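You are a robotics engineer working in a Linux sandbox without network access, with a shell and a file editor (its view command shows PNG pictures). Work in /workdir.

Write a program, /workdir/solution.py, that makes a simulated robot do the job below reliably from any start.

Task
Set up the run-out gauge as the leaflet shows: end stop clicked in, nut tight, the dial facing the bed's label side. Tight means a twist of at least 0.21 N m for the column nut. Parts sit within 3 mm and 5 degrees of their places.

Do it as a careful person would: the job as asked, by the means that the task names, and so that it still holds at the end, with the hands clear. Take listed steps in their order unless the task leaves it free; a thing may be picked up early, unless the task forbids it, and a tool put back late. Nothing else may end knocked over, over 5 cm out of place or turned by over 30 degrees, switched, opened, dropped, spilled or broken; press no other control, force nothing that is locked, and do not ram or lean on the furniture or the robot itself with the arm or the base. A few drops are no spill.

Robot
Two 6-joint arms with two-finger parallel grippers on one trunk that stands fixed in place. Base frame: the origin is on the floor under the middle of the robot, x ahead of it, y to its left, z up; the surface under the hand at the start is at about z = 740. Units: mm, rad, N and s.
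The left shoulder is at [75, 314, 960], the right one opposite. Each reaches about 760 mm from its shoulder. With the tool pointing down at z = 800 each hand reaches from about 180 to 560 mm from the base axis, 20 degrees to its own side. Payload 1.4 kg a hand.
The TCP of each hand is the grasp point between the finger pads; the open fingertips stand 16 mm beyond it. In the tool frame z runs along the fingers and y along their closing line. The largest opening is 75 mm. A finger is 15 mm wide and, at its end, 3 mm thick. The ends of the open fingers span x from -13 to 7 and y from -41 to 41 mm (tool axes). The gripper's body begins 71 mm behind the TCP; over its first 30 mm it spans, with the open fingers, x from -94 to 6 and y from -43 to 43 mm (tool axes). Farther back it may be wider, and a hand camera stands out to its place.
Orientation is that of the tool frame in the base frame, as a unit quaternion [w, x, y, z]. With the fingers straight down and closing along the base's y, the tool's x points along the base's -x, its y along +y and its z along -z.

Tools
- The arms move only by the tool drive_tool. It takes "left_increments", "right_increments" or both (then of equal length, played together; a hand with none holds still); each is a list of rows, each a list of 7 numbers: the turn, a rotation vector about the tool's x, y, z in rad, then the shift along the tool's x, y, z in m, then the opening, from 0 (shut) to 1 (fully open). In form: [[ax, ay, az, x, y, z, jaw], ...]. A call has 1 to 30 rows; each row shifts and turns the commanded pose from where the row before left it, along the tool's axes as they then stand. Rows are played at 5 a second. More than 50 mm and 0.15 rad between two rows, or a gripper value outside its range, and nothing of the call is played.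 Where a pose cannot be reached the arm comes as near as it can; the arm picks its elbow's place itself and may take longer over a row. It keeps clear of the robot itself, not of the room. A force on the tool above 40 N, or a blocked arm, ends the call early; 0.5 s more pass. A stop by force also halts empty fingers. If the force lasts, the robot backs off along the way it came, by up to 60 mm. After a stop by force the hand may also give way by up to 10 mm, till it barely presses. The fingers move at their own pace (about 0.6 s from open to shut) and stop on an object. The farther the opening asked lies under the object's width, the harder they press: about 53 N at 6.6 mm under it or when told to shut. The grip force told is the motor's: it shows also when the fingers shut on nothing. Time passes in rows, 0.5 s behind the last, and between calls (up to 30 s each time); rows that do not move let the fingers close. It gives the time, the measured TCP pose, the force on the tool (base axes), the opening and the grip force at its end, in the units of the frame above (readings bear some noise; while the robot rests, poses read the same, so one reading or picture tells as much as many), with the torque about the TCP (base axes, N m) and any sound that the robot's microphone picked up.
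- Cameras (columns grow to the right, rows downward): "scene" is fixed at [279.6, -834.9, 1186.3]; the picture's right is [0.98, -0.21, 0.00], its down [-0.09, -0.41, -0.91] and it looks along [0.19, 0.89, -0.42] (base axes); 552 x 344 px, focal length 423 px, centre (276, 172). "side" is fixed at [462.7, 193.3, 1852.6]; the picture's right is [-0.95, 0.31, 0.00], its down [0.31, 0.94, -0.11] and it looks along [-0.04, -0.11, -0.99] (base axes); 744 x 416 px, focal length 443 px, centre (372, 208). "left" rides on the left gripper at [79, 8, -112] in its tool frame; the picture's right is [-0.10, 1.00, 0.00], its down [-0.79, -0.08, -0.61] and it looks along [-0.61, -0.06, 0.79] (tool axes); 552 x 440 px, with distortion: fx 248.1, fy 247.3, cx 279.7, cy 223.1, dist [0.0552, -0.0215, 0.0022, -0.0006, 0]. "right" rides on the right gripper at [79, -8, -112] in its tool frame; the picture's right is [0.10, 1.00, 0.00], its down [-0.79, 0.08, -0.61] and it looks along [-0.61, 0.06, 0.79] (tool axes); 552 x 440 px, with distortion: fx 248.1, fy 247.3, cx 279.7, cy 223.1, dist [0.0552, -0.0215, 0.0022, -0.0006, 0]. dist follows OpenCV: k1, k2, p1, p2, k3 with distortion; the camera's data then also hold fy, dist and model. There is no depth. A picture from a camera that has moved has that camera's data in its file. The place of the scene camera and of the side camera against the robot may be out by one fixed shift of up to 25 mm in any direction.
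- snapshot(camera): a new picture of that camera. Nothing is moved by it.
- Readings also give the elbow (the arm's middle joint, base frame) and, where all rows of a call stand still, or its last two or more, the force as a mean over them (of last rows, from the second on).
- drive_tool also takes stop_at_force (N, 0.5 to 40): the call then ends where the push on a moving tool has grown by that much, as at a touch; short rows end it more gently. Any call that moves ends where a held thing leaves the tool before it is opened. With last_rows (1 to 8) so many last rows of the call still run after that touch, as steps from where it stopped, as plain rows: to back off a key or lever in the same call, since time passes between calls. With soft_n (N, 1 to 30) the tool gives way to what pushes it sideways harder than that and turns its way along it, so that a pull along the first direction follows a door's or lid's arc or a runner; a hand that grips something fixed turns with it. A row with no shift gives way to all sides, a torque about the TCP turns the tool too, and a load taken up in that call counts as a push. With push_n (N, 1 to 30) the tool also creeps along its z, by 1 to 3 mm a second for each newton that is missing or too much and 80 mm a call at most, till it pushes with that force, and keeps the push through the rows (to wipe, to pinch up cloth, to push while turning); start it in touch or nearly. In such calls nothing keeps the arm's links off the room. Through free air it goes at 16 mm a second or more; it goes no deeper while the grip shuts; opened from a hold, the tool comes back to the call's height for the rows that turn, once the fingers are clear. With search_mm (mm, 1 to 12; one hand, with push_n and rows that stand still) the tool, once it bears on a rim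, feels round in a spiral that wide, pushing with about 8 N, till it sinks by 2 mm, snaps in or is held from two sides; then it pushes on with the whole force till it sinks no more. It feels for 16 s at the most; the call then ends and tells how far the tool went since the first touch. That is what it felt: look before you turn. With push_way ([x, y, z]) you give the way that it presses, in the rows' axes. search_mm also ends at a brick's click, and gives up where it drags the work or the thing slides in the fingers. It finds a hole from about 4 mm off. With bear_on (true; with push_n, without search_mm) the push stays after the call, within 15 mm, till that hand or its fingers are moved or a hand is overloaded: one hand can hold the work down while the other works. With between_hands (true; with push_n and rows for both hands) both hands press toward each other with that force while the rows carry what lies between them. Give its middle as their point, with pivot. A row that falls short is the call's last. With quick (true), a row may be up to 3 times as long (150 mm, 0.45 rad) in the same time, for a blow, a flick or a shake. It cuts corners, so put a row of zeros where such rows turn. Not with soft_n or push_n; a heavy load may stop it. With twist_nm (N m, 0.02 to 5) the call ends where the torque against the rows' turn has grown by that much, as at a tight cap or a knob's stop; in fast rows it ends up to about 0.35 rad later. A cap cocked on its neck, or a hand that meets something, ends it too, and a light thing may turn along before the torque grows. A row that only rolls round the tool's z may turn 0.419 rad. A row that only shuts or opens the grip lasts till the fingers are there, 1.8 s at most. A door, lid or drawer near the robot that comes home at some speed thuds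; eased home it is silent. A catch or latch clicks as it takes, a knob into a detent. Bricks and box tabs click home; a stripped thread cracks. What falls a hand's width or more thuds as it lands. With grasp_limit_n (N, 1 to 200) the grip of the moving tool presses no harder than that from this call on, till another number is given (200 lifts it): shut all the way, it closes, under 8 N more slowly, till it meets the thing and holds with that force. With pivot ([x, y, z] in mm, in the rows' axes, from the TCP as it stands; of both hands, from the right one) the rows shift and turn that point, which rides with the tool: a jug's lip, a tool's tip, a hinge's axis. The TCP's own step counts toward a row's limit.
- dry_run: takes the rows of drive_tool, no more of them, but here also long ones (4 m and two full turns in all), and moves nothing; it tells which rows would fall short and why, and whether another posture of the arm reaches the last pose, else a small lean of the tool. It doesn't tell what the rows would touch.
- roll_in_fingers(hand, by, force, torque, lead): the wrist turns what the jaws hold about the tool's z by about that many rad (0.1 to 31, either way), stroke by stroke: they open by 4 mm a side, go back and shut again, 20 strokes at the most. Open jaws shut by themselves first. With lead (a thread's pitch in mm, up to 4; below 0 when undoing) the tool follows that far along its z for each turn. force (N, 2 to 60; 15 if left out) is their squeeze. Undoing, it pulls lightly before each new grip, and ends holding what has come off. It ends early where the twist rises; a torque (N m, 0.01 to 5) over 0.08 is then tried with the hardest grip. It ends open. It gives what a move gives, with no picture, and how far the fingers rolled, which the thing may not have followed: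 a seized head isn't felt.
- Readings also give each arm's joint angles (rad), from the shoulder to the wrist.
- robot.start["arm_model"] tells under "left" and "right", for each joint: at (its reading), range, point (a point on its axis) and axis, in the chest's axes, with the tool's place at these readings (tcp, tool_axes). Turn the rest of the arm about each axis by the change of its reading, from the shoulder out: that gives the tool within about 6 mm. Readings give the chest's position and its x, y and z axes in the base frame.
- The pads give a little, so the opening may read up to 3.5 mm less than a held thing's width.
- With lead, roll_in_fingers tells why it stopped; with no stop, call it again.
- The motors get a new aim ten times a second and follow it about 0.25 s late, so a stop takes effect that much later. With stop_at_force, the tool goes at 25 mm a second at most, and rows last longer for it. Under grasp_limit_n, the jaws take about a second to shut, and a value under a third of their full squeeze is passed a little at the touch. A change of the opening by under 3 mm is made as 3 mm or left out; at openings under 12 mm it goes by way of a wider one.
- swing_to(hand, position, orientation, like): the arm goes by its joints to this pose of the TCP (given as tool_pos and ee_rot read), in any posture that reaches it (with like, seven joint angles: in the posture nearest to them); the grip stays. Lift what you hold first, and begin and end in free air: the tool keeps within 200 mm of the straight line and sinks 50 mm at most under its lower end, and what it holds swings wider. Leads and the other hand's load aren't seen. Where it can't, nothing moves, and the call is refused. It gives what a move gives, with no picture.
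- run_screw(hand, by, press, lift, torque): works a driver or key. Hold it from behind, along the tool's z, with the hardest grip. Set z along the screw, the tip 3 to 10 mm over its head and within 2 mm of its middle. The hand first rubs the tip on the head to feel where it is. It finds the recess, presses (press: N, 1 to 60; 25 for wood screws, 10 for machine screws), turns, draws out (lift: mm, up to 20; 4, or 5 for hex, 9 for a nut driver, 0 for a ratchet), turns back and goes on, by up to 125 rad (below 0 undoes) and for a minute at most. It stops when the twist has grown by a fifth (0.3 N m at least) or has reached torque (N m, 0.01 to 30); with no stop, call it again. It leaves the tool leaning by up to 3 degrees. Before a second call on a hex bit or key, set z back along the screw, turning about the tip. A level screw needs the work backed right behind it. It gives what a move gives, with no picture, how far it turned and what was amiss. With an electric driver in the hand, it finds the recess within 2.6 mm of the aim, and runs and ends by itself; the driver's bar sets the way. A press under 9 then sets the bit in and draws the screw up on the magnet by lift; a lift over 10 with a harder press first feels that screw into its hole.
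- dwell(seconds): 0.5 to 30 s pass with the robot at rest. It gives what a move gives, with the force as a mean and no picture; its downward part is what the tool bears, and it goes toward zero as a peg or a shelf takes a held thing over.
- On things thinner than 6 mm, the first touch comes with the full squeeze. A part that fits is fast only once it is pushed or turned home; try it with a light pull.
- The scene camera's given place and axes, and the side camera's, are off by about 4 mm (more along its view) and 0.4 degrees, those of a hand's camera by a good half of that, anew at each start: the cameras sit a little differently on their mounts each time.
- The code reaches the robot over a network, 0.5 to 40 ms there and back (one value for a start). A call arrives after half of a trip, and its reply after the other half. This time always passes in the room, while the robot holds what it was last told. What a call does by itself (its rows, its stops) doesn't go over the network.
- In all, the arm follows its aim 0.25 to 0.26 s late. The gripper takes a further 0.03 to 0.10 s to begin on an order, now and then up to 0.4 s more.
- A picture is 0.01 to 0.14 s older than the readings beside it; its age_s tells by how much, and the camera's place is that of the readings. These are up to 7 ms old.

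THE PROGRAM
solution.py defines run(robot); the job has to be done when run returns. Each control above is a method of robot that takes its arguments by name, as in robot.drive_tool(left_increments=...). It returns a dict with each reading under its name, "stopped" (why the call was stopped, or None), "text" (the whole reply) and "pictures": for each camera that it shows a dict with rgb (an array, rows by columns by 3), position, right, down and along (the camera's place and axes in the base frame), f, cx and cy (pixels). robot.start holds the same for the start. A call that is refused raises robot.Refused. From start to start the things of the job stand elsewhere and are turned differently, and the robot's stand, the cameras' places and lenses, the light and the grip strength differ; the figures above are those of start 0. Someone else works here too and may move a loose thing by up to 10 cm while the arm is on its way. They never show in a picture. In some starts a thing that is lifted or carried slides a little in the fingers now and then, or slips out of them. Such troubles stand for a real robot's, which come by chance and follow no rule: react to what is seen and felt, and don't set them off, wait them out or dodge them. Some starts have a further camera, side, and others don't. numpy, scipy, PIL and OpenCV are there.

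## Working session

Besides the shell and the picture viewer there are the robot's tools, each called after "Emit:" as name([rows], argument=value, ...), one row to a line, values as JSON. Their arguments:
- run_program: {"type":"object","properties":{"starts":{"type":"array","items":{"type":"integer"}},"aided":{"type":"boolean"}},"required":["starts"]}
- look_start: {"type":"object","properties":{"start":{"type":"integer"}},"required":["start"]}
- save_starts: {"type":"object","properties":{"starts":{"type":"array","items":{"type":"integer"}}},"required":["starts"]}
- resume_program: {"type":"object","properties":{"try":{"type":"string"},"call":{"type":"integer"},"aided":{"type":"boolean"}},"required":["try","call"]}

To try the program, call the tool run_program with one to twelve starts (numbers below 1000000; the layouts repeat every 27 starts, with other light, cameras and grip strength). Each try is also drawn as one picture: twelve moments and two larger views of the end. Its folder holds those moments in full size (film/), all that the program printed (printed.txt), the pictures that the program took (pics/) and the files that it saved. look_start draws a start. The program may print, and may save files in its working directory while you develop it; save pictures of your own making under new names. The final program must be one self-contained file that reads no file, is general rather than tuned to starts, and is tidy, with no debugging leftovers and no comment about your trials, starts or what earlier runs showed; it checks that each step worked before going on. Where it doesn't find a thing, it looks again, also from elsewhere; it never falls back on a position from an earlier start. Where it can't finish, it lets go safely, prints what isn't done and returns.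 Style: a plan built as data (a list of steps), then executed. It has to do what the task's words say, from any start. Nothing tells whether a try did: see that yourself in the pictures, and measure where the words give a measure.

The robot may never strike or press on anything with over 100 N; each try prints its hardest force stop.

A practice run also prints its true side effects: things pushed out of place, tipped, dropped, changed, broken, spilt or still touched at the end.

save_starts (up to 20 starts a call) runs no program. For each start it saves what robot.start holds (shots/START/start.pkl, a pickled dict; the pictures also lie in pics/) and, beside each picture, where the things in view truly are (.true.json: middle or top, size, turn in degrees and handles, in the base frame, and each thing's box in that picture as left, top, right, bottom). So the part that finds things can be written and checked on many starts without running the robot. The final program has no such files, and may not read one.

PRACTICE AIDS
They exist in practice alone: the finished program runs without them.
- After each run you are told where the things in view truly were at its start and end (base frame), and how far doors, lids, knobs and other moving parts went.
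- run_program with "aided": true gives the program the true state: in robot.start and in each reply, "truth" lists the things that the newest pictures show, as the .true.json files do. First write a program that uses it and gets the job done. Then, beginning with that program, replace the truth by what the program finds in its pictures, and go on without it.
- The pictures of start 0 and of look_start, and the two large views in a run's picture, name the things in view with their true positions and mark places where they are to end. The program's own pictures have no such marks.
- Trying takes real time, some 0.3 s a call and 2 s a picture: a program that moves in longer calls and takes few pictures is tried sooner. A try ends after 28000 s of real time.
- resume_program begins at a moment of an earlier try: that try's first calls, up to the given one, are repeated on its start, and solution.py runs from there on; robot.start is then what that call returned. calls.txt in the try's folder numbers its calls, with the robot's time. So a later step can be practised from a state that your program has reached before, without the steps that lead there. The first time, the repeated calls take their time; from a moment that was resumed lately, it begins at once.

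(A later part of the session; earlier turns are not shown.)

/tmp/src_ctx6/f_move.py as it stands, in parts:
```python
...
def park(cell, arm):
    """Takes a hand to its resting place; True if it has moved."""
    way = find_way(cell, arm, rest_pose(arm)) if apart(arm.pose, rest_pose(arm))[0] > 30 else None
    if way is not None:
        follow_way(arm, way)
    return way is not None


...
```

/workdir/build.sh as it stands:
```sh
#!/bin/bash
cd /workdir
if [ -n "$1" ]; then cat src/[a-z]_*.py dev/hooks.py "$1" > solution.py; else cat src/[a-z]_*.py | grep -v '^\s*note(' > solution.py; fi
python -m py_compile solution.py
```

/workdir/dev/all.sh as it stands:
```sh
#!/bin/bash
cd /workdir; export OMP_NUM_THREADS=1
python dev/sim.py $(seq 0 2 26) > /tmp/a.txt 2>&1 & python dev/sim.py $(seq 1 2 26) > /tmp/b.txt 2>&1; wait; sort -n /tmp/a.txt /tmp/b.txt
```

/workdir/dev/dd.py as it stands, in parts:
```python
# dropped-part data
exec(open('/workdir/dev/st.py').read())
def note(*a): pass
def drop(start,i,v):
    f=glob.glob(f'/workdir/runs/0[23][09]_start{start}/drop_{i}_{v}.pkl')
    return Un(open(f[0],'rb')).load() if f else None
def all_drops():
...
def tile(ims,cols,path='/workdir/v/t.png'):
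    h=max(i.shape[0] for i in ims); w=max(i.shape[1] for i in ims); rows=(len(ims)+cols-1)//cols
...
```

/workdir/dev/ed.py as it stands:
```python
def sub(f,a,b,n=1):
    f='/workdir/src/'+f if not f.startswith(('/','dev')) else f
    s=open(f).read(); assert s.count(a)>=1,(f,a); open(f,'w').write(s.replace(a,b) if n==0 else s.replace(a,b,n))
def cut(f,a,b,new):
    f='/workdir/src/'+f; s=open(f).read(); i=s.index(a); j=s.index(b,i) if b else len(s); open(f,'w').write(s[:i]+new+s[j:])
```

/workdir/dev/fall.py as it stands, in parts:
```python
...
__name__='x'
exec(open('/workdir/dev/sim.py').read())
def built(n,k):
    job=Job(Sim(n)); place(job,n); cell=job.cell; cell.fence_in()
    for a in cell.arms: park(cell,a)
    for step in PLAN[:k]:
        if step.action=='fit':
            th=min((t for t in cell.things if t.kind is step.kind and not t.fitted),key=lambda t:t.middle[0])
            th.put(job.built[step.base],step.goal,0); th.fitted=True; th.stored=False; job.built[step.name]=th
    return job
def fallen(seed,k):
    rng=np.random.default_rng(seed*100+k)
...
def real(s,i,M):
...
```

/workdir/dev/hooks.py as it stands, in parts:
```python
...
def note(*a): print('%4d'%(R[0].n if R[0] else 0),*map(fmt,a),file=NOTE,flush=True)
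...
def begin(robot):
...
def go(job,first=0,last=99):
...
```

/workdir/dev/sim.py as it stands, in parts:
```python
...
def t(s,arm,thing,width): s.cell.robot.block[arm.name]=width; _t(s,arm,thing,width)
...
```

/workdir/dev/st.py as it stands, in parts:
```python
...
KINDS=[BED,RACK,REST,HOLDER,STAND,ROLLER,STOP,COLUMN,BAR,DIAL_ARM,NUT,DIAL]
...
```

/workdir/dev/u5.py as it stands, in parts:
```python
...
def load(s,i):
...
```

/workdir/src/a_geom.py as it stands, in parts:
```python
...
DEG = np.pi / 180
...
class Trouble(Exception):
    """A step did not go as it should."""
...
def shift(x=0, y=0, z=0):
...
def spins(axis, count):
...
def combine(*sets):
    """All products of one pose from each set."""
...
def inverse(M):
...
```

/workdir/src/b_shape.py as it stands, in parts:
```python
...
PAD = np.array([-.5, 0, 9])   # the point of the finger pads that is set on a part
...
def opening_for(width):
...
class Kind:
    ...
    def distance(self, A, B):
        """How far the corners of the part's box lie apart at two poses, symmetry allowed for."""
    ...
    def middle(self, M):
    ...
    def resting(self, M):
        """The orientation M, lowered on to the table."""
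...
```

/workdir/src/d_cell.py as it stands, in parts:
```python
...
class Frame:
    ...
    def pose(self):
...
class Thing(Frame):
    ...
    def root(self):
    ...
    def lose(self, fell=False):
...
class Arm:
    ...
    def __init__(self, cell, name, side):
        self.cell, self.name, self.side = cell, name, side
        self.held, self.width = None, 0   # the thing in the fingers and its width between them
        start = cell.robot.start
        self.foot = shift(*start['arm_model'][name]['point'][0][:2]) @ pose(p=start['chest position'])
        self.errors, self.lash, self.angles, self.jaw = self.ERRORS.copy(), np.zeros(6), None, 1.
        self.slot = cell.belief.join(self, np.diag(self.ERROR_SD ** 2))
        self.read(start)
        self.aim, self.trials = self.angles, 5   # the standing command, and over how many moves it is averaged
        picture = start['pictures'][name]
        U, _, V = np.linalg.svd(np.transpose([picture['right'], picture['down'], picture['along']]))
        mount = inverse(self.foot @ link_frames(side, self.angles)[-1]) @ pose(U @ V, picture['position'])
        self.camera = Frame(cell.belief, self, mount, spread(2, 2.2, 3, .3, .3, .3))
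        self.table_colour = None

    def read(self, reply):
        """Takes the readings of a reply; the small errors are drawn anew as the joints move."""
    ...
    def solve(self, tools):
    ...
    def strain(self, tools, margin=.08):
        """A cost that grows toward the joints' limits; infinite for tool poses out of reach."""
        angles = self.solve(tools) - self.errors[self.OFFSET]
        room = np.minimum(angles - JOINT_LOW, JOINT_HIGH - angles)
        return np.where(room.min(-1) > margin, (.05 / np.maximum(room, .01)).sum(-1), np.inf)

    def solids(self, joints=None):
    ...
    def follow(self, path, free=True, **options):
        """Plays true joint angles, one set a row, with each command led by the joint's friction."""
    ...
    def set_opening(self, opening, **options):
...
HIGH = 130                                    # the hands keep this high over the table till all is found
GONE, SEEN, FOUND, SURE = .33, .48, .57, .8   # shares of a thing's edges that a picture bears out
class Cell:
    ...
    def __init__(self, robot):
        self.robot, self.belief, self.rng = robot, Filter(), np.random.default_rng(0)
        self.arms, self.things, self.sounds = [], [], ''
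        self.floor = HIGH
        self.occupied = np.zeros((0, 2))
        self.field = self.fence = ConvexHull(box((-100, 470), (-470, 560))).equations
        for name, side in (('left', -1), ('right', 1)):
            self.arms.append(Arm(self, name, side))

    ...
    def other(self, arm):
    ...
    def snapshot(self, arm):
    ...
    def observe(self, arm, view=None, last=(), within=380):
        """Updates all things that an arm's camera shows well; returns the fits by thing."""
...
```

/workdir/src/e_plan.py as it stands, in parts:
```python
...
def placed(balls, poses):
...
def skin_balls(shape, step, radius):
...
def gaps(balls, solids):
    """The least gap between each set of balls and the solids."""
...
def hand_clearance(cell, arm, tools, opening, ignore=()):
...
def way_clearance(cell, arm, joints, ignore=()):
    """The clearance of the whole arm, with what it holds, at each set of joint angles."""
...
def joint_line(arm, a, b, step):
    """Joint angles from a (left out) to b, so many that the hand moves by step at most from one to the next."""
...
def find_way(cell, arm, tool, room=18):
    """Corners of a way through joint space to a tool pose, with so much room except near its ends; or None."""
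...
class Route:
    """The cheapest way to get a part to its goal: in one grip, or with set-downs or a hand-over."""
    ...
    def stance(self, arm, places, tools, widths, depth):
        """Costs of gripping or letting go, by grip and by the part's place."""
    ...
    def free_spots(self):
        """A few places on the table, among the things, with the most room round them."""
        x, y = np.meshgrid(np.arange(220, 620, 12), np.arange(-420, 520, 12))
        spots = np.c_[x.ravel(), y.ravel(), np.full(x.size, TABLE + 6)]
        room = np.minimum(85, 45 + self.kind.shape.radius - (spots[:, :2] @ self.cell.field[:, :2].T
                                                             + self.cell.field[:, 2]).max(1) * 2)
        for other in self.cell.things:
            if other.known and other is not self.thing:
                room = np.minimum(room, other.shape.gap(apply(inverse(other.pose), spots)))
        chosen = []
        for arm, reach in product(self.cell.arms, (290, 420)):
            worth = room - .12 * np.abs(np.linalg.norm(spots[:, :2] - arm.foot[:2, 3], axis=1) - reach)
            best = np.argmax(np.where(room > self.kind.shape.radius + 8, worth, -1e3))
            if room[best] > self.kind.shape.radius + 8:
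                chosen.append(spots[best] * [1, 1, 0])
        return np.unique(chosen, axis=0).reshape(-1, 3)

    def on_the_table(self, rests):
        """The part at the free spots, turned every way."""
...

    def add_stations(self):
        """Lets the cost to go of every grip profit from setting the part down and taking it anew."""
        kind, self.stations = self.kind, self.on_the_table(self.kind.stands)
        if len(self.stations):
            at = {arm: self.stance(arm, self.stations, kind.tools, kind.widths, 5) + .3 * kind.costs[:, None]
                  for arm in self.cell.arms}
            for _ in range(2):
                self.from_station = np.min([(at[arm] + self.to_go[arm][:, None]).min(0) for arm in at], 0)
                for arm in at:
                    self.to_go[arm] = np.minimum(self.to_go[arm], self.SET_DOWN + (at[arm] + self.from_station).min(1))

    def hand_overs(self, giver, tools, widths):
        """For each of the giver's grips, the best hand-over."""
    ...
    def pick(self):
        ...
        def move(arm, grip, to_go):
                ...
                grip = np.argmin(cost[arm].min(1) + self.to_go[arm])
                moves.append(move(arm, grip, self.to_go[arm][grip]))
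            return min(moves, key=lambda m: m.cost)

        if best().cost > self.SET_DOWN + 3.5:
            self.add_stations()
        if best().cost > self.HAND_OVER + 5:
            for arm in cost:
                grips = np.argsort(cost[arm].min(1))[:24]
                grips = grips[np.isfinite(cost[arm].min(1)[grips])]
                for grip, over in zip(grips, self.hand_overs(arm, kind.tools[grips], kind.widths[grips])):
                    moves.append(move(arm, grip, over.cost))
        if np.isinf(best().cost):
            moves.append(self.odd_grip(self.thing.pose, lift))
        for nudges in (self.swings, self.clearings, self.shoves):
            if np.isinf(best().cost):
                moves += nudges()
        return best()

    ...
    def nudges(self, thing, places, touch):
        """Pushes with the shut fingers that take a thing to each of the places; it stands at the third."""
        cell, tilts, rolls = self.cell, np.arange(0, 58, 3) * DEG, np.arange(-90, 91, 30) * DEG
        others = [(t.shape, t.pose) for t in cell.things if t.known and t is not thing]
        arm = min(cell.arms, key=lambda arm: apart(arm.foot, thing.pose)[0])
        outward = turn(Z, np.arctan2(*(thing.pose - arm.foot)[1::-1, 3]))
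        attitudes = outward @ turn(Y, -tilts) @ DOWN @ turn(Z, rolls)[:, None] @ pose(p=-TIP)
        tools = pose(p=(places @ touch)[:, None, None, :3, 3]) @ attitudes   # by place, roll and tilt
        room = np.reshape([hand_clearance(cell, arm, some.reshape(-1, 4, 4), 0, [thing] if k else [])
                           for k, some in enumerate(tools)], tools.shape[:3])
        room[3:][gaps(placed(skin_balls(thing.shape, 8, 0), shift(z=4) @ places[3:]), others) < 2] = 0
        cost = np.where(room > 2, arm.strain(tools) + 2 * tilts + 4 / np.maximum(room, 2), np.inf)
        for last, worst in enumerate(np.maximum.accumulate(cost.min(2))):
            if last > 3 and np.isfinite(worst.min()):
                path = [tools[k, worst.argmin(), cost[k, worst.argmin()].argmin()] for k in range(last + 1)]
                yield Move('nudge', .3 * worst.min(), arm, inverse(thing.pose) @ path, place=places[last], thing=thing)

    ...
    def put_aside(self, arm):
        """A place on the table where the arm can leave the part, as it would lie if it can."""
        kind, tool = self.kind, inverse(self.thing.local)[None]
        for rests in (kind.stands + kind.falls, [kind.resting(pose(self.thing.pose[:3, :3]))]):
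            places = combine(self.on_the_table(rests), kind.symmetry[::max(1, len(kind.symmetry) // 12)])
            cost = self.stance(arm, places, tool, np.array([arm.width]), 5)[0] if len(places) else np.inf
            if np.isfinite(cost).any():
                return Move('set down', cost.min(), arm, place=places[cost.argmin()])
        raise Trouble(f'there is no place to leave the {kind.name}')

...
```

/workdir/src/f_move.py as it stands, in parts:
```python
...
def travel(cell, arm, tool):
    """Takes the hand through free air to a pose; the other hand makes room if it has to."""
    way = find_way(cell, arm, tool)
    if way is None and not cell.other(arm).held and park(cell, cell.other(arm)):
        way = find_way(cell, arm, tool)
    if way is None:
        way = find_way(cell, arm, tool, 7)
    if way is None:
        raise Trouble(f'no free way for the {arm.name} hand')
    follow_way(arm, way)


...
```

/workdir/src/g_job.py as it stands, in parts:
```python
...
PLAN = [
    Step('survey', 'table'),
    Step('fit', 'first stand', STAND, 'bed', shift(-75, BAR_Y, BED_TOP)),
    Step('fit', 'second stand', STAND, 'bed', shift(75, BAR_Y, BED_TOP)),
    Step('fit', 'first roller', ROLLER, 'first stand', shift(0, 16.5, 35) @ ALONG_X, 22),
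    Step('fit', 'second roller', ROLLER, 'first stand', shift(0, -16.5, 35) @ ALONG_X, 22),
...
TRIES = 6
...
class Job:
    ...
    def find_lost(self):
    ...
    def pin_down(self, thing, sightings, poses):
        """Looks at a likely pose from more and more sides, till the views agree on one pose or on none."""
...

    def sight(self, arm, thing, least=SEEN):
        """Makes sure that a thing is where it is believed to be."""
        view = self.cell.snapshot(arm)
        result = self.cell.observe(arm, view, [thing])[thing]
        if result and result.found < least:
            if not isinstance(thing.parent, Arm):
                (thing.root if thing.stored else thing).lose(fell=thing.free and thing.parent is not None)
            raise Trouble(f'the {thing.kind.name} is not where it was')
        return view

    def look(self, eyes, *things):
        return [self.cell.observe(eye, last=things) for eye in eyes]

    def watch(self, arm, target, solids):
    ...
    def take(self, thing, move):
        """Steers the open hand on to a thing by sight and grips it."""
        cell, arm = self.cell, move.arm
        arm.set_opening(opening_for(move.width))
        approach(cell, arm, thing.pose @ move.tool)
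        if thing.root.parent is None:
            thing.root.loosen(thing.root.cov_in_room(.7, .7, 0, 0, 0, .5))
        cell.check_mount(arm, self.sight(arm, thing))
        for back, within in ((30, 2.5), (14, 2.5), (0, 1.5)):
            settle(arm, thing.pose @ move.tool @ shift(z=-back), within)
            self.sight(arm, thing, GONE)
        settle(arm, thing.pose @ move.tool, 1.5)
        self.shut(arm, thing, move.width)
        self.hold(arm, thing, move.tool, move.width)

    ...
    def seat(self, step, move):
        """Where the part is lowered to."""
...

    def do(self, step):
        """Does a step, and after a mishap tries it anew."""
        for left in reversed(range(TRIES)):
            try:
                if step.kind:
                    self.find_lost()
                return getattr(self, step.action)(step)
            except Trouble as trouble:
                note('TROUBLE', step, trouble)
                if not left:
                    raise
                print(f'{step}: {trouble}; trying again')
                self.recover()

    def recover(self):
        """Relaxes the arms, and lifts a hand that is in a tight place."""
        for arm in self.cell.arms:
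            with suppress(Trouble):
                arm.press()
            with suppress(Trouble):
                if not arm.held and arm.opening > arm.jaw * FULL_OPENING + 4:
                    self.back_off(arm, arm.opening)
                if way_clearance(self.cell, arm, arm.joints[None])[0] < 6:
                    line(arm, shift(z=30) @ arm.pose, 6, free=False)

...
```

```bash
cd /workdir && cat > dev/u8.py <<'EOF'
exec(open('/workdir/dev/fall.py').read())
exec(open('/workdir/dev/st.py').read().split("lib.py').read())")[1]); exec(open('/workdir/dev/dd.py').read().split("pass",1)[1])
D={**pickle.load(open('dev/drops0.pkl','rb')),**pickle.load(open('dev/drops1.pkl','rb'))}
print([(k.name,len(k.tools)) for k in KINDS])
job,th,bad=real(67,7,D[67,7]); step=PLAN[7]; cell=job.cell
r=Route(cell,th,job.built[step.base].pose@step.goal,step.depth); k=th.kind
for a in cell.arms:
    o=np.argsort(r.to_go[a])[:14]; print(a.name,[(int((k.tools[g]@[*PAD,1])[2]),int(np.arccos(-k.tools[g][2,2])/DEG),round(r.to_go[a][g],1)) for g in o])
print(job.built['bed'].pose[:3,3])
for a in cell.arms:
    H=r.hand_overs(a,k.tools,k.widths); print(a.name,[(int((t@[*PAD,1])[2]),int(np.arccos(-t[2,2])/DEG),int(np.sign(t[2,0])),round(h.cost,1)) for t,h in zip(k.tools,H) if np.isfinite(h.cost)])
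EOF
OMP_NUM_THREADS=1 python dev/u8.py | sed 's/np.float64//g'
```

```text
[('bed', 0), ('roller rack', 0), ('bar rest', 0), ('holder', 0), ('roller stand', 192), ('roller', 31), ('end stop', 190), ('column', 215), ('test bar', 80), ('dial arm', 844), ('column nut', 192), ('dial', 1310)]
left [(48, 7, (0.5)), (48, 0, (0.6)), (29, 7, (0.6)), (30, 0, (0.6)), (29, 7, (0.6)), (48, 15, (0.6)), (48, 7, (0.6)), (30, 15, (0.6)), (30, 15, (0.7)), (48, 15, (0.7)), (48, 22, (0.7)), (30, 22, (0.8)), (48, 22, (0.8)), (30, 22, (0.9))]
right [(48, 52, (2.0)), (48, 60, (2.4)), (30, 45, (2.4)), (48, 67, (3.2)), (30, 150, (inf)), (30, 142, (inf)), (30, 165, (inf)), (30, 180, (inf)), (30, 120, (inf)), (30, 112, (inf)), (30, 105, (inf)), (30, 97, (inf)), (30, 90, (inf)), (30, 82, (inf))]
[480.44 118.62 739.94]
left [(30, 180, 0, (8.5)), (30, 172, -1, (8.5)), (30, 165, -1, (8.5)), (30, 157, -1, (8.4)), (30, 150, -1, (8.4)), (30, 142, -1, (8.4)), (30, 135, -1, (8.8)), (30, 89, 1, (8.5)), (30, 97, 1, (8.9)), (30, 112, 1, (8.8)), (30, 120, 1, (8.7)), (30, 127, 1, (8.7)), (30, 135, 1, (8.7)), (30, 142, 1, (8.8)), (30, 149, 1, (8.8)), (30, 157, 1, (9.2)), (30, 172, 1, (8.7)), (14, 180, 0, (7.1)), (14, 172, -1, (7.1)), (14, 165, -1, (7.1)), (14, 157, -1, (7.1)), (14, 150, -1, (7.0)), (14, 142, -1, (7.1)), (14, 135, -1, (7.1)), (14, 127, -1, (7.2)), (14, 120, -1, (7.4)), (14, 112, -1, (7.5)), (14, 105, -1, (7.4)), (14, 97, -1, (7.5)), (14, 90, -1, (7.8)), (14, 82, -1, (8.4)), (14, 44, 1, (8.5)), (13, 52, 1, (7.4)), (14, 59, 1, (7.3)), (14, 67, 1, (7.2)), (14, 75, 1, (7.2)), (14, 82, 1, (7.2)), (14, 89, 1, (7.2)), (14, 97, 1, (7.3)), (14, 104, 1, (7.4)), (14, 112, 1, (7.5)), (14, 120, 1, (7.5)), (14, 127, 1, (7.4)), (14, 135, 1, (7.4)), (14, 142, 1, (7.5)), (14, 149, 1, (7.5)), (14, 157, 1, (7.4)),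 (14, 164, 1, (7.3)), (13, 172, 1, (7.3)), (4, 180, 0, (6.9)), (4, 172, -1, (6.9)), (4, 165, -1, (6.9)), (4, 157, -1, (6.9)), (4, 150, -1, (6.9)), (4, 142, -1, (6.8)), (4, 135, -1, (6.8)), (4, 127, -1, (6.9)), (4, 120, -1, (6.9)), (4, 112, -1, (7.1)), (4, 105, -1, (7.1)), (4, 97, -1, (7.1)), (4, 90, -1, (7.2)), (4, 82, -1, (7.4)), (4, 75, -1, (7.8)), (4, 67, -1, (9.1)), (4, 44, 1, (8.2)), (3, 52, 1, (7.2)), (4, 59, 1, (7.0)), (3, 67, 1, (6.9)), (3, 75, 1, (6.9)), (4, 82, 1, (6.9)), (4, 89, 1, (7.0)), (4, 97, 1, (7.0)), (4, 104, 1, (7.1)), (4, 112, 1, (7.1)), (4, 120, 1, (7.2)), (4, 127, 1, (7.2)), (3, 135, 1, (7.2)), (4, 142, 1, (7.2)), (4, 149, 1, (7.2)), (4, 157, 1, (7.1)), (4, 164, 1, (7.0)), (3, 172, 1, (7.0))]
right [(30, 172, -1, (7.4)), (30, 165, -1, (7.1)), (30, 157, -1, (7.1)), (30, 150, -1, (7.2)), (30, 142, -1, (7.1)), (30, 135, -1, (7.5)), (30, 89, 1, (7.3)), (30, 97, 1, (7.7)), (30, 112, 1, (7.4)), (30, 120, 1, (7.2)), (30, 127, 1, (7.1)), (30, 135, 1, (7.1)), (30, 142, 1, (7.2)), (30, 149, 1, (7.4)), (30, 157, 1, (7.7)), (14, 180, 0, (5.9)), (14, 172, -1, (5.9)), (14, 165, -1, (5.8)), (14, 157, -1, (5.7)), (14, 150, -1, (5.7)), (14, 142, -1, (5.6)), (14, 135, -1, (5.6)), (14, 127, -1, (5.7)), (14, 120, -1, (5.7)), (14, 112, -1, (5.8)), (14, 105, -1, (6.0)), (14, 97, -1, (6.3)), (14, 90, -1, (6.9)), (14, 82, -1, (7.5)), (13, 52, 1, (7.3)), (14, 59, 1, (6.6)), (14, 67, 1, (6.1)), (14, 75, 1, (5.8)), (14, 82, 1, (5.7)), (14, 89, 1, (5.6)), (14, 97, 1, (5.7)), (14, 104, 1, (5.7)), (14, 112, 1, (5.8)), (14, 120, 1, (5.9)), (14, 135, 1, (5.9)), (14, 142, 1, (6.0)), (14, 149, 1, (6.0)), (14, 157, 1, (6.0)), (14, 164, 1, (5.9)), (13, 172, 1, (6.0)), (4, 180, 0, (5.8)), (4, 172, -1, (5.7)), (4, 165, -1, (5.6)), (4, 157, -1, (5.6)), (4, 150, -1, (5.6)), (4, 142, -1,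 (5.5)), (4, 135, -1, (5.5)), (4, 127, -1, (5.5)), (4, 120, -1, (5.5)), (4, 112, -1, (5.5)), (4, 105, -1, (5.6)), (4, 97, -1, (5.7)), (4, 90, -1, (5.9)), (4, 82, -1, (6.1)), (4, 75, -1, (6.6)), (4, 44, 1, (7.2)), (3, 52, 1, (6.1)), (4, 59, 1, (6.0)), (3, 67, 1, (5.7)), (3, 75, 1, (5.5)), (4, 82, 1, (5.5)), (4, 89, 1, (5.5)), (4, 97, 1, (5.5)), (4, 104, 1, (5.5)), (4, 112, 1, (5.6)), (4, 120, 1, (5.6)), (4, 149, 1, (5.7)), (4, 157, 1, (5.7)), (4, 164, 1, (5.7)), (3, 172, 1, (5.8))]
```

```bash
cd /workdir && python - <<'EOF'
exec(open('/workdir/dev/ed.py').read())
P='e_plan.py'
sub(P,"""                grips = np.argsort(cost[arm].min(1))[:24]
                grips = grips[np.isfinite(cost[arm].min(1)[grips])]
""","""                grips = np.argsort(cost[arm].min(1))[:np.isfinite(cost[arm].min(1)).sum()]
                grips = np.r_[grips[:24], grips[24::len(grips) // 32 + 1]]
""")
D='d_cell.py'
sub(D,'''        """A cost that grows toward the joints' limits; infinite for tool poses out of reach."""''','''        """A cost of tool poses that grows toward the joints' limits and near failed ones; infinite out of reach."""''')
sub(D,"""        return np.where(room.min(-1) > margin, (.05 / np.maximum(room, .01)).sum(-1), np.inf)
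""","""        shunned = sum(2 * np.exp(-(((tools - M) / [.6, .6, .6, 70]) ** 2).sum((-2, -1))) for M in self.failed)
        return np.where(room.min(-1) > margin, (.05 / np.maximum(room, .01)).sum(-1) + shunned, np.inf)
""")
sub(D,"""        start = cell.robot.start
""","""        self.failed = []                  # tool poses from which the present step has gone wrong
        start = cell.robot.start
""")
sub(D,"""        self.floor = HIGH
""","""        self.floor, self.attempt = HIGH, None   # the latter: the arm that travelled last, and where to
""")
sub('f_move.py',"""    way = find_way(cell, arm, tool)
    if way is None and not""","""    cell.attempt = arm, tool
    way = find_way(cell, arm, tool)
    if way is None and not""")
G='g_job.py'
cut(G,"    def sight(self","    def look(self",'''    def sight(self, arm, thing, least=SEEN):
        """Makes sure that a thing is where it is believed to be; else it, or the store it is in, counts as lost."""
        view = self.cell.snapshot(arm)
        fits = self.cell.observe(arm, view, [thing])
        if fits[thing] and fits[thing].found < least:
            if thing.stored and not (fits.get(thing.root) and fits[thing.root].found > SEEN):
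                thing.root.lose()
            elif not isinstance(thing.parent, Arm):
                thing.lose(fell=thing.parent is not None)
            raise Trouble(f'the {thing.kind.name} is not where it was')
        return view

''')
sub(G,"""        cell, arm = self.cell, move.arm
        arm.set_opening(opening_for(move.width))""","""        cell, arm, planned = self.cell, move.arm, thing.pose
        arm.set_opening(opening_for(move.width))""")
sub(G,"""        for back, within in ((30""","""        if thing.kind.distance(planned, thing.pose) > 12:
            raise Trouble(f'the {thing.kind.name} has moved')
        for back, within in ((30""")
cut(G,"    def do(self","    def recover",'''    def do(self, step):
        """Does a step; after a mishap it is tried anew, if need be in another way."""
        cell = self.cell
        for arm in cell.arms:
            arm.failed = []
        for left in reversed(range(TRIES)):
            try:
                if step.kind:
                    self.find_lost()
                return getattr(self, step.action)(step)
            except Trouble as trouble:
                note('TROUBLE', step, trouble)
                if not left:
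                    raise
                print(f'{step}: {trouble}; trying again')
                if cell.attempt and not any(thing.lost for thing in cell.things):
                    cell.attempt[0].failed.append(cell.attempt[1])
                self.recover()

''')
sub('dev/hooks.py',"    return job\nimport glob","""        if not hasattr(t,'nudged'): t.nudged=False
    for a in job.cell.arms: a.failed=[]; a.reply=robot.start
    job.cell.attempt=None
    return job\nimport glob""")
EOF
grep -A1 wider runs/028*/notes.txt | grep -v '^--' | cut -c6-110; export OMP_NUM_THREADS=1; timeout 560 python dev/fall.py "(2,4,7,9)" 0 14 > /tmp/a.txt 2>&1 & timeout 560 python dev/fall.py "(10,11,12,14)" 0 14 > /tmp/b.txt 2>&1; wait; cat /tmp/a.txt /tmp/b.txt | cut -c1-170
```

```text
028_start28/notes.txt: 186 wider roller 0.59 0.73 1.34
028_start28/notes.txt- 186    see r stand 0.84/0.88 d0.4 roller 0.73/0.44 d3.9
028_start36/notes.txt: 269 wider column 0.54 0.67 1.99
028_start36/notes.txt- 269    see l bed 0.63/0.45 d0.3 column 0.67/0.56 d3.3
028_start44/notes.txt: 572 wider dial 0.34 0.85 2.79
028_start44/notes.txt- 572    see l arm 0.84/0.85 d1.3 dial 0.85/0.76 d6.9
028_start45/notes.txt: 215 wider roller 0.60 0.85 0.75
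028_start45/notes.txt- 215    see l stand 0.82/0.62 d1.9 roller 0.85/0.85 d3.1
028_start45/notes.txt: 300 wider column 0.70 0.82 0.79
028_start45/notes.txt- 300    see l bed 0.75/0.35 d0.9 column 0.82/0.56 d3.2
028_start45/notes.txt: 436 wider column nut 0.37 0.66 0.84
028_start45/notes.txt- 436    see r column 0.82/0.49 d0.6 nut 0.66/0.46 d3.7
028_start45/notes.txt: 643 wider dial 0.54 0.72 2.00
028_start45/notes.txt- 643    see l arm 0.90/0.82 d2.0 dial 0.72/0.77 d7.0
fit the second stand 14 {'rest1[hand_over': 3, 'rest0': 5, 'rest1[hand_over[set_down': 2, 'rest3[hand_over': 2, 'rest2[hand_over': 1, 'rest2[set_down': 1}
   4 0 L19 rest1 h0 [480. 170.] the roller cannot be brought to its place [nudge roller]L roll32:L10[set_down]L roll32:L9[set_down]L roll32:L9[set_down]L roll32:L9[set_do
fit the second roller 13 {'rest1': 1, 'rest1[hand_over': 4, 'rest0': 7, 'rest0[hand_over': 1}
   7 4 L4 rest0 h18 [531. 132.] no hand can grip the end stop  ['fetch']
fit the end stop 13 {'rest1': 9, 'rest0[nudge end stop[set_down[hand_over': 1, 'rest0[hand_over': 2, 'rest0[set_down[set_down[hand_over': 1}
   9 4 L3 rest0 h18 [488. -40.] there is no place to leave the column  colu19:R8 ['fetch', 'carry', 'put_aside']
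fit the column 13 {'rest1': 6, 'rest0[hand_over': 4, 'rest0[set_down': 2, 'rest0[set_down[hand_over': 1}
   10 3 L3 rest0 h18 [461.  50.] no hand can grip the test bar  ['fetch']
   10 11 L19 rest0 h0 [351.  27.] no hand can grip the test bar  ['fetch']
fit the test bar 12 {'rest0': 7, 'rest0[nudge test bar': 1, 'rest0[hand_over': 4}
   11 3 L9 rest0 h18 [527.  61.] no free way for the left hand  arm26:L30>L30 ['g', 'hover', 'travel']
fit the dial arm 13 {'rest0': 3, 'rest0[set_down': 4, 'rest1[hand_over': 6}
   12 12 L2 rest0 h18 [ 467. -137.] no hand can grip the column nut  ['fetch']
fit the nut 13 {'rest0': 6, 'rest1': 4, 'rest2[hand_over': 2, 'rest1[hand_over': 1}
   14 0 L4 rest1 h0 [ 532. -297.] no free way for the right hand  dial55:R22 ['fetch', 'g', 'pick', 'take', 'approach', 'travel']
   14 3 L12 rest1 h18 [504. 101.] no free way for the left hand  dial55:L22>L69 ['g', 'hover', 'travel']
   14 13 L1 rest0 h18 [457.  -5.] no hand can grip the dial  ['fetch']
fit the dial 11 {'rest1[set_down': 3, 'rest0': 1, 'rest0[hand_over': 4, 'rest1': 2, 'rest1[hand_over': 1}
```

```bash
cd /workdir && python - <<'EOF'
exec(open('/workdir/dev/ed.py').read())
sub('e_plan.py',"""        for rests in (kind.stands + kind.falls, [kind.resting(pose(self.thing.pose[:3, :3]))]):
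            places = combine(self.on_the_table(rests), kind.symmetry[::max(1, len(kind.symmetry) // 12)])
""","""        for rest in (*kind.stands, *kind.falls, kind.resting(pose(self.thing.pose[:3, :3]))):
            places = combine(self.on_the_table([rest]), kind.symmetry[::max(1, len(kind.symmetry) // 24)])
""")
sub('dev/sim.py',"TRIES=1","TRIES=6 if '-t' in sys.argv else 1")
EOF
export OMP_NUM_THREADS=1; for a in "(4,) 0" "(11,) 3" "(14,) 0" "(14,) 3" "(9,) 4"; do python dev/fall.py $a 1 -t | cut -c1-150 | uniq -c; done
```

```text
      1 fit the second roller 1 {'rest1[nudge roller[set_down': 1}
      1 fit the dial arm: no free way for the left hand; trying again
      1 fit the dial arm 1 {'rest0': 1}
      1 fit the dial: no free way for the right hand; trying again
      1 fit the dial 1 {'rest1': 1}
      5 fit the dial: no free way for the left hand; trying again
      1    14 3 L12 rest1 h18 [504. 101.] no free way for the left hand  dial55:L22>L69>L69>L69>L69[set_down]L[set_down]L ['fetch', 'g', 'set_down', 'travel']
      1 fit the dial 0 {}
      5 fit the column: there is no place to leave the column; trying again
      1    9 4 L3 rest0 h18 [488. -40.] there is no place to leave the column  colu19:R8 ['fetch', 'carry', 'put_aside']
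      1 fit the column 0 {}
```

```bash
cd /workdir && python - <<'EOF'
exec(open('/workdir/dev/ed.py').read())
cut('e_plan.py',"        chosen = []\n        for arm, reach in","    def add_stations",'''        worth = room + 1000 * (room > self.kind.shape.radius + 8)
        chosen = [np.argmax(worth - .12 * np.abs(np.linalg.norm(spots[:, :2] - arm.foot[:2, 3], axis=1) - reach))
                  for arm, reach in product(self.cell.arms, (290, 420))]
        return spots[np.unique(chosen)] * [1, 1, 0]

    def on_the_table(self, rests):
        """The part at the free spots, turned every way in which it has room."""
        rests = [pose(p=-self.kind.middle(M) * [1, 1, 0]) @ M for M in rests]
        places = combine(pose(p=self.free_spots()), spins(Z, 18), rests)
        return places[self.room_round(self.thing, places) > 8]

    def room_round(self, thing, places):
        others = [(t.shape, t.pose) for t in self.cell.things if t.known and t is not thing]
        return gaps(placed(skin_balls(thing.shape, 8, 0), places), others)

''')
sub('e_plan.py',"        others = [(t.shape, t.pose) for t in cell.things if t.known and t is not thing]\n        arm = min","        arm = min")
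sub('e_plan.py',"gaps(placed(skin_balls(thing.shape, 8, 0), shift(z=4) @ places[3:]), others)","self.room_round(thing, shift(z=4) @ places[3:])")
EOF
cat > dev/u9.py <<'EOF'
exec(open('/workdir/dev/fall.py').read())
job,th,text=fallen(3,14); cell=job.cell
try: job.do(PLAN[14])
except Trouble as e: print(e)
arm,tool=cell.attempt
print(way_clearance(cell,arm,np.array([arm.joints,arm.solve(tool)])), th.middle,(inverse(job.built['bed'].pose)@np.r_[th.middle,1]))
for t in cell.things: print(t.kind.name,way_clearance(cell,arm,arm.solve(shift(z=np.arange(0,60,10))@arm.pose),[u for u in cell.things if u is not t]).min().round(1),end='; ')
EOF
export OMP_NUM_THREADS=1; python dev/u9.py; python dev/fall.py "(9,)" 4 1
```

```text
no free way for the left hand
[ 9.21 14.3 ] [503.91 100.78 791.22] [ 17.69 -53.97  51.22   1.  ]
bed 23.3; roller rack 25.0; holder 25.0; bar rest 25.0; roller stand 25.0; roller stand 13.6; dial 25.0; dial arm -1.1; column nut 25.0; column 25.0; end stop 25.0; test bar -0.0; roller 25.0; roller 25.0; roller 25.0; roller 12.8;    9 4 L3 rest0 h18 [488. -40.] there is no place to leave the column  colu19:R8 ['fetch', 'carry', 'put_aside']
fit the column 0 {}
```

```bash
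cd /workdir && python - <<'EOF'
exec(open('/workdir/dev/ed.py').read())
sub('e_plan.py',"cost = self.stance(arm, places, tool, np.array([arm.width]), 5)[0] if","cost = self.stance(arm, shift(z=2.5) @ places, tool, np.array([arm.width]), 5)[0] if")
EOF
export OMP_NUM_THREADS=1; python dev/fall.py "(9,)" 4 1; timeout 560 dev/all.sh > /tmp/all.txt; grep -v ' ok ' /tmp/all.txt | cut -c1-200; grep -c ' ok ' /tmp/all.txt; grep -E "^(9|15|23) " /tmp/all.txt | cut -c1-260
```

```text
   9 4 L3 rest0 h18 [488. -40.] there is no place to leave the column  colu19:R8 ['fetch', 'carry', 'put_aside']
fit the column 0 {}
27
9 ok 20s  stop15:R52>R52 colu19:R45>R45 bar9:L8>L17 arm26:R45>R45 nut28:R45>R45[nudge holder]R dial55:R43[set_down]R dial55:L22>L67
15 ok 32s  stop15:R38>R37 colu19:R30>R30 bar9:L0>L15[nudge holder]R[nudge dial arm]R arm26:R52>R52 nut28:L23>L22 dial55:R8[set_down]R dial55:R22>R67
23 ok 15s  stop15:R23>R22 colu19:R38>R37 bar9:L15>L15 arm26:L0>L0 nut28:L0>L0 dial55:R22[hand_over]L>L30
```

```bash
cd /workdir && cat > dev/u9.py <<'EOF'
exec(open('/workdir/dev/fall.py').read())
job,th,text=fallen(4,9); cell=job.cell
try: job.do(PLAN[9])
except Trouble as e: print(e)
arm=th.parent; r=Route(cell,th,th.pose,0); print(r.free_spots(),arm.width,(inverse(th.local)@[*PAD,1]))
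for rest in th.kind.falls:
    P=combine(r.on_the_table([rest]),th.kind.symmetry); T=P@inverse(th.local); ok=np.isfinite(arm.strain(T))&(T[:,2,2]<0); print(len(P),ok.sum(),hand_clearance(cell,arm,T[ok],35,[th]) if ok.any() else '')
EOF
export OMP_NUM_THREADS=1; python dev/u9.py
```

```text
there is no place to leave the column
[[268. 264.   0.]
 [304. 276.   0.]
 [460. 432.   0.]] 19.0 [-2.39 -0.   42.71  1.  ]
216 8 [-46.1  -81.57 -64.68 -46.1  -46.1  -46.1  -46.1  -46.1 ]
216 0 
```

```bash
cd /workdir && sed -i 's/worth = room + 1000 \* (room/worth = room + 15 * (room/' src/e_plan.py; export OMP_NUM_THREADS=1; python dev/fall.py "(9,)" 4 1; timeout 560 dev/all.sh > /tmp/all2.txt; grep -v ' ok ' /tmp/all2.txt | cut -c1-200; diff <(cut -d' ' -f1,4- /tmp/all.txt) <(cut -d' ' -f1,4- /tmp/all2.txt) | grep -c '^>' 
cat > dev/r11.py <<'EOF'
# full run with forced drops (by opening the fingers on the way to the hover) at some steps
_travel=travel; DROP=set(); STEP=[None]
_hover=Job.hover
def hover(s,step,move):
    i=PLAN.index(step)
    if i in DROP:
        DROP.remove(i); cell=s.cell; arm=move.arm; park(cell,cell.other(arm))
        way=find_way(cell,arm,shift(z=step.depth+14)@s.seat(step,move)@inverse(arm.held.local))
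        if way is not None:
            path=np.vstack([joint_line(arm,a,b,30) for a,b in zip(way,way[1:])]); arm.follow(path[:max(1,int(len(path)*RNG.uniform(.15,.7)))])
        note('>> DROP',arm.held.middle); arm.set_opening(arm.width+14); arm.set_opening(0)
    return _hover(s,step,move)
Job.hover=hover
@guarded
def run(robot):
    global RNG
    n=int(os.getcwd().split('start')[-1]); RNG=np.random.default_rng(n)
    DROP.update(((1,4,10),(3,7,12),(5,9,14),(2,6,11))[n%4])
    go(Job(begin(robot)))
EOF
./build.sh dev/r11.py
```

```text
   9 4 L3 rest0 h18 [488. -40.] there is no place to leave the column  colu19:R8 ['fetch', 'carry', 'put_aside']
fit the column 0 {}
0
```

```bash
cd /workdir && export OMP_NUM_THREADS=1; python dev/u9.py; python dev/top.py 3; free -m
```

```text
there is no place to leave the column
[[268. 264.   0.]
 [304. 276.   0.]
 [460. 432.   0.]] 19.0 [-2.39 -0.   42.71  1.  ]
216 8 [-46.1  -81.57 -64.68 -46.1  -46.1  -46.1  -46.1  -46.1 ]
216 0 
               total        used        free      shared  buff/cache   available
Mem:            3984         375        3322          13         517        3609
Swap:              0           0           0
```

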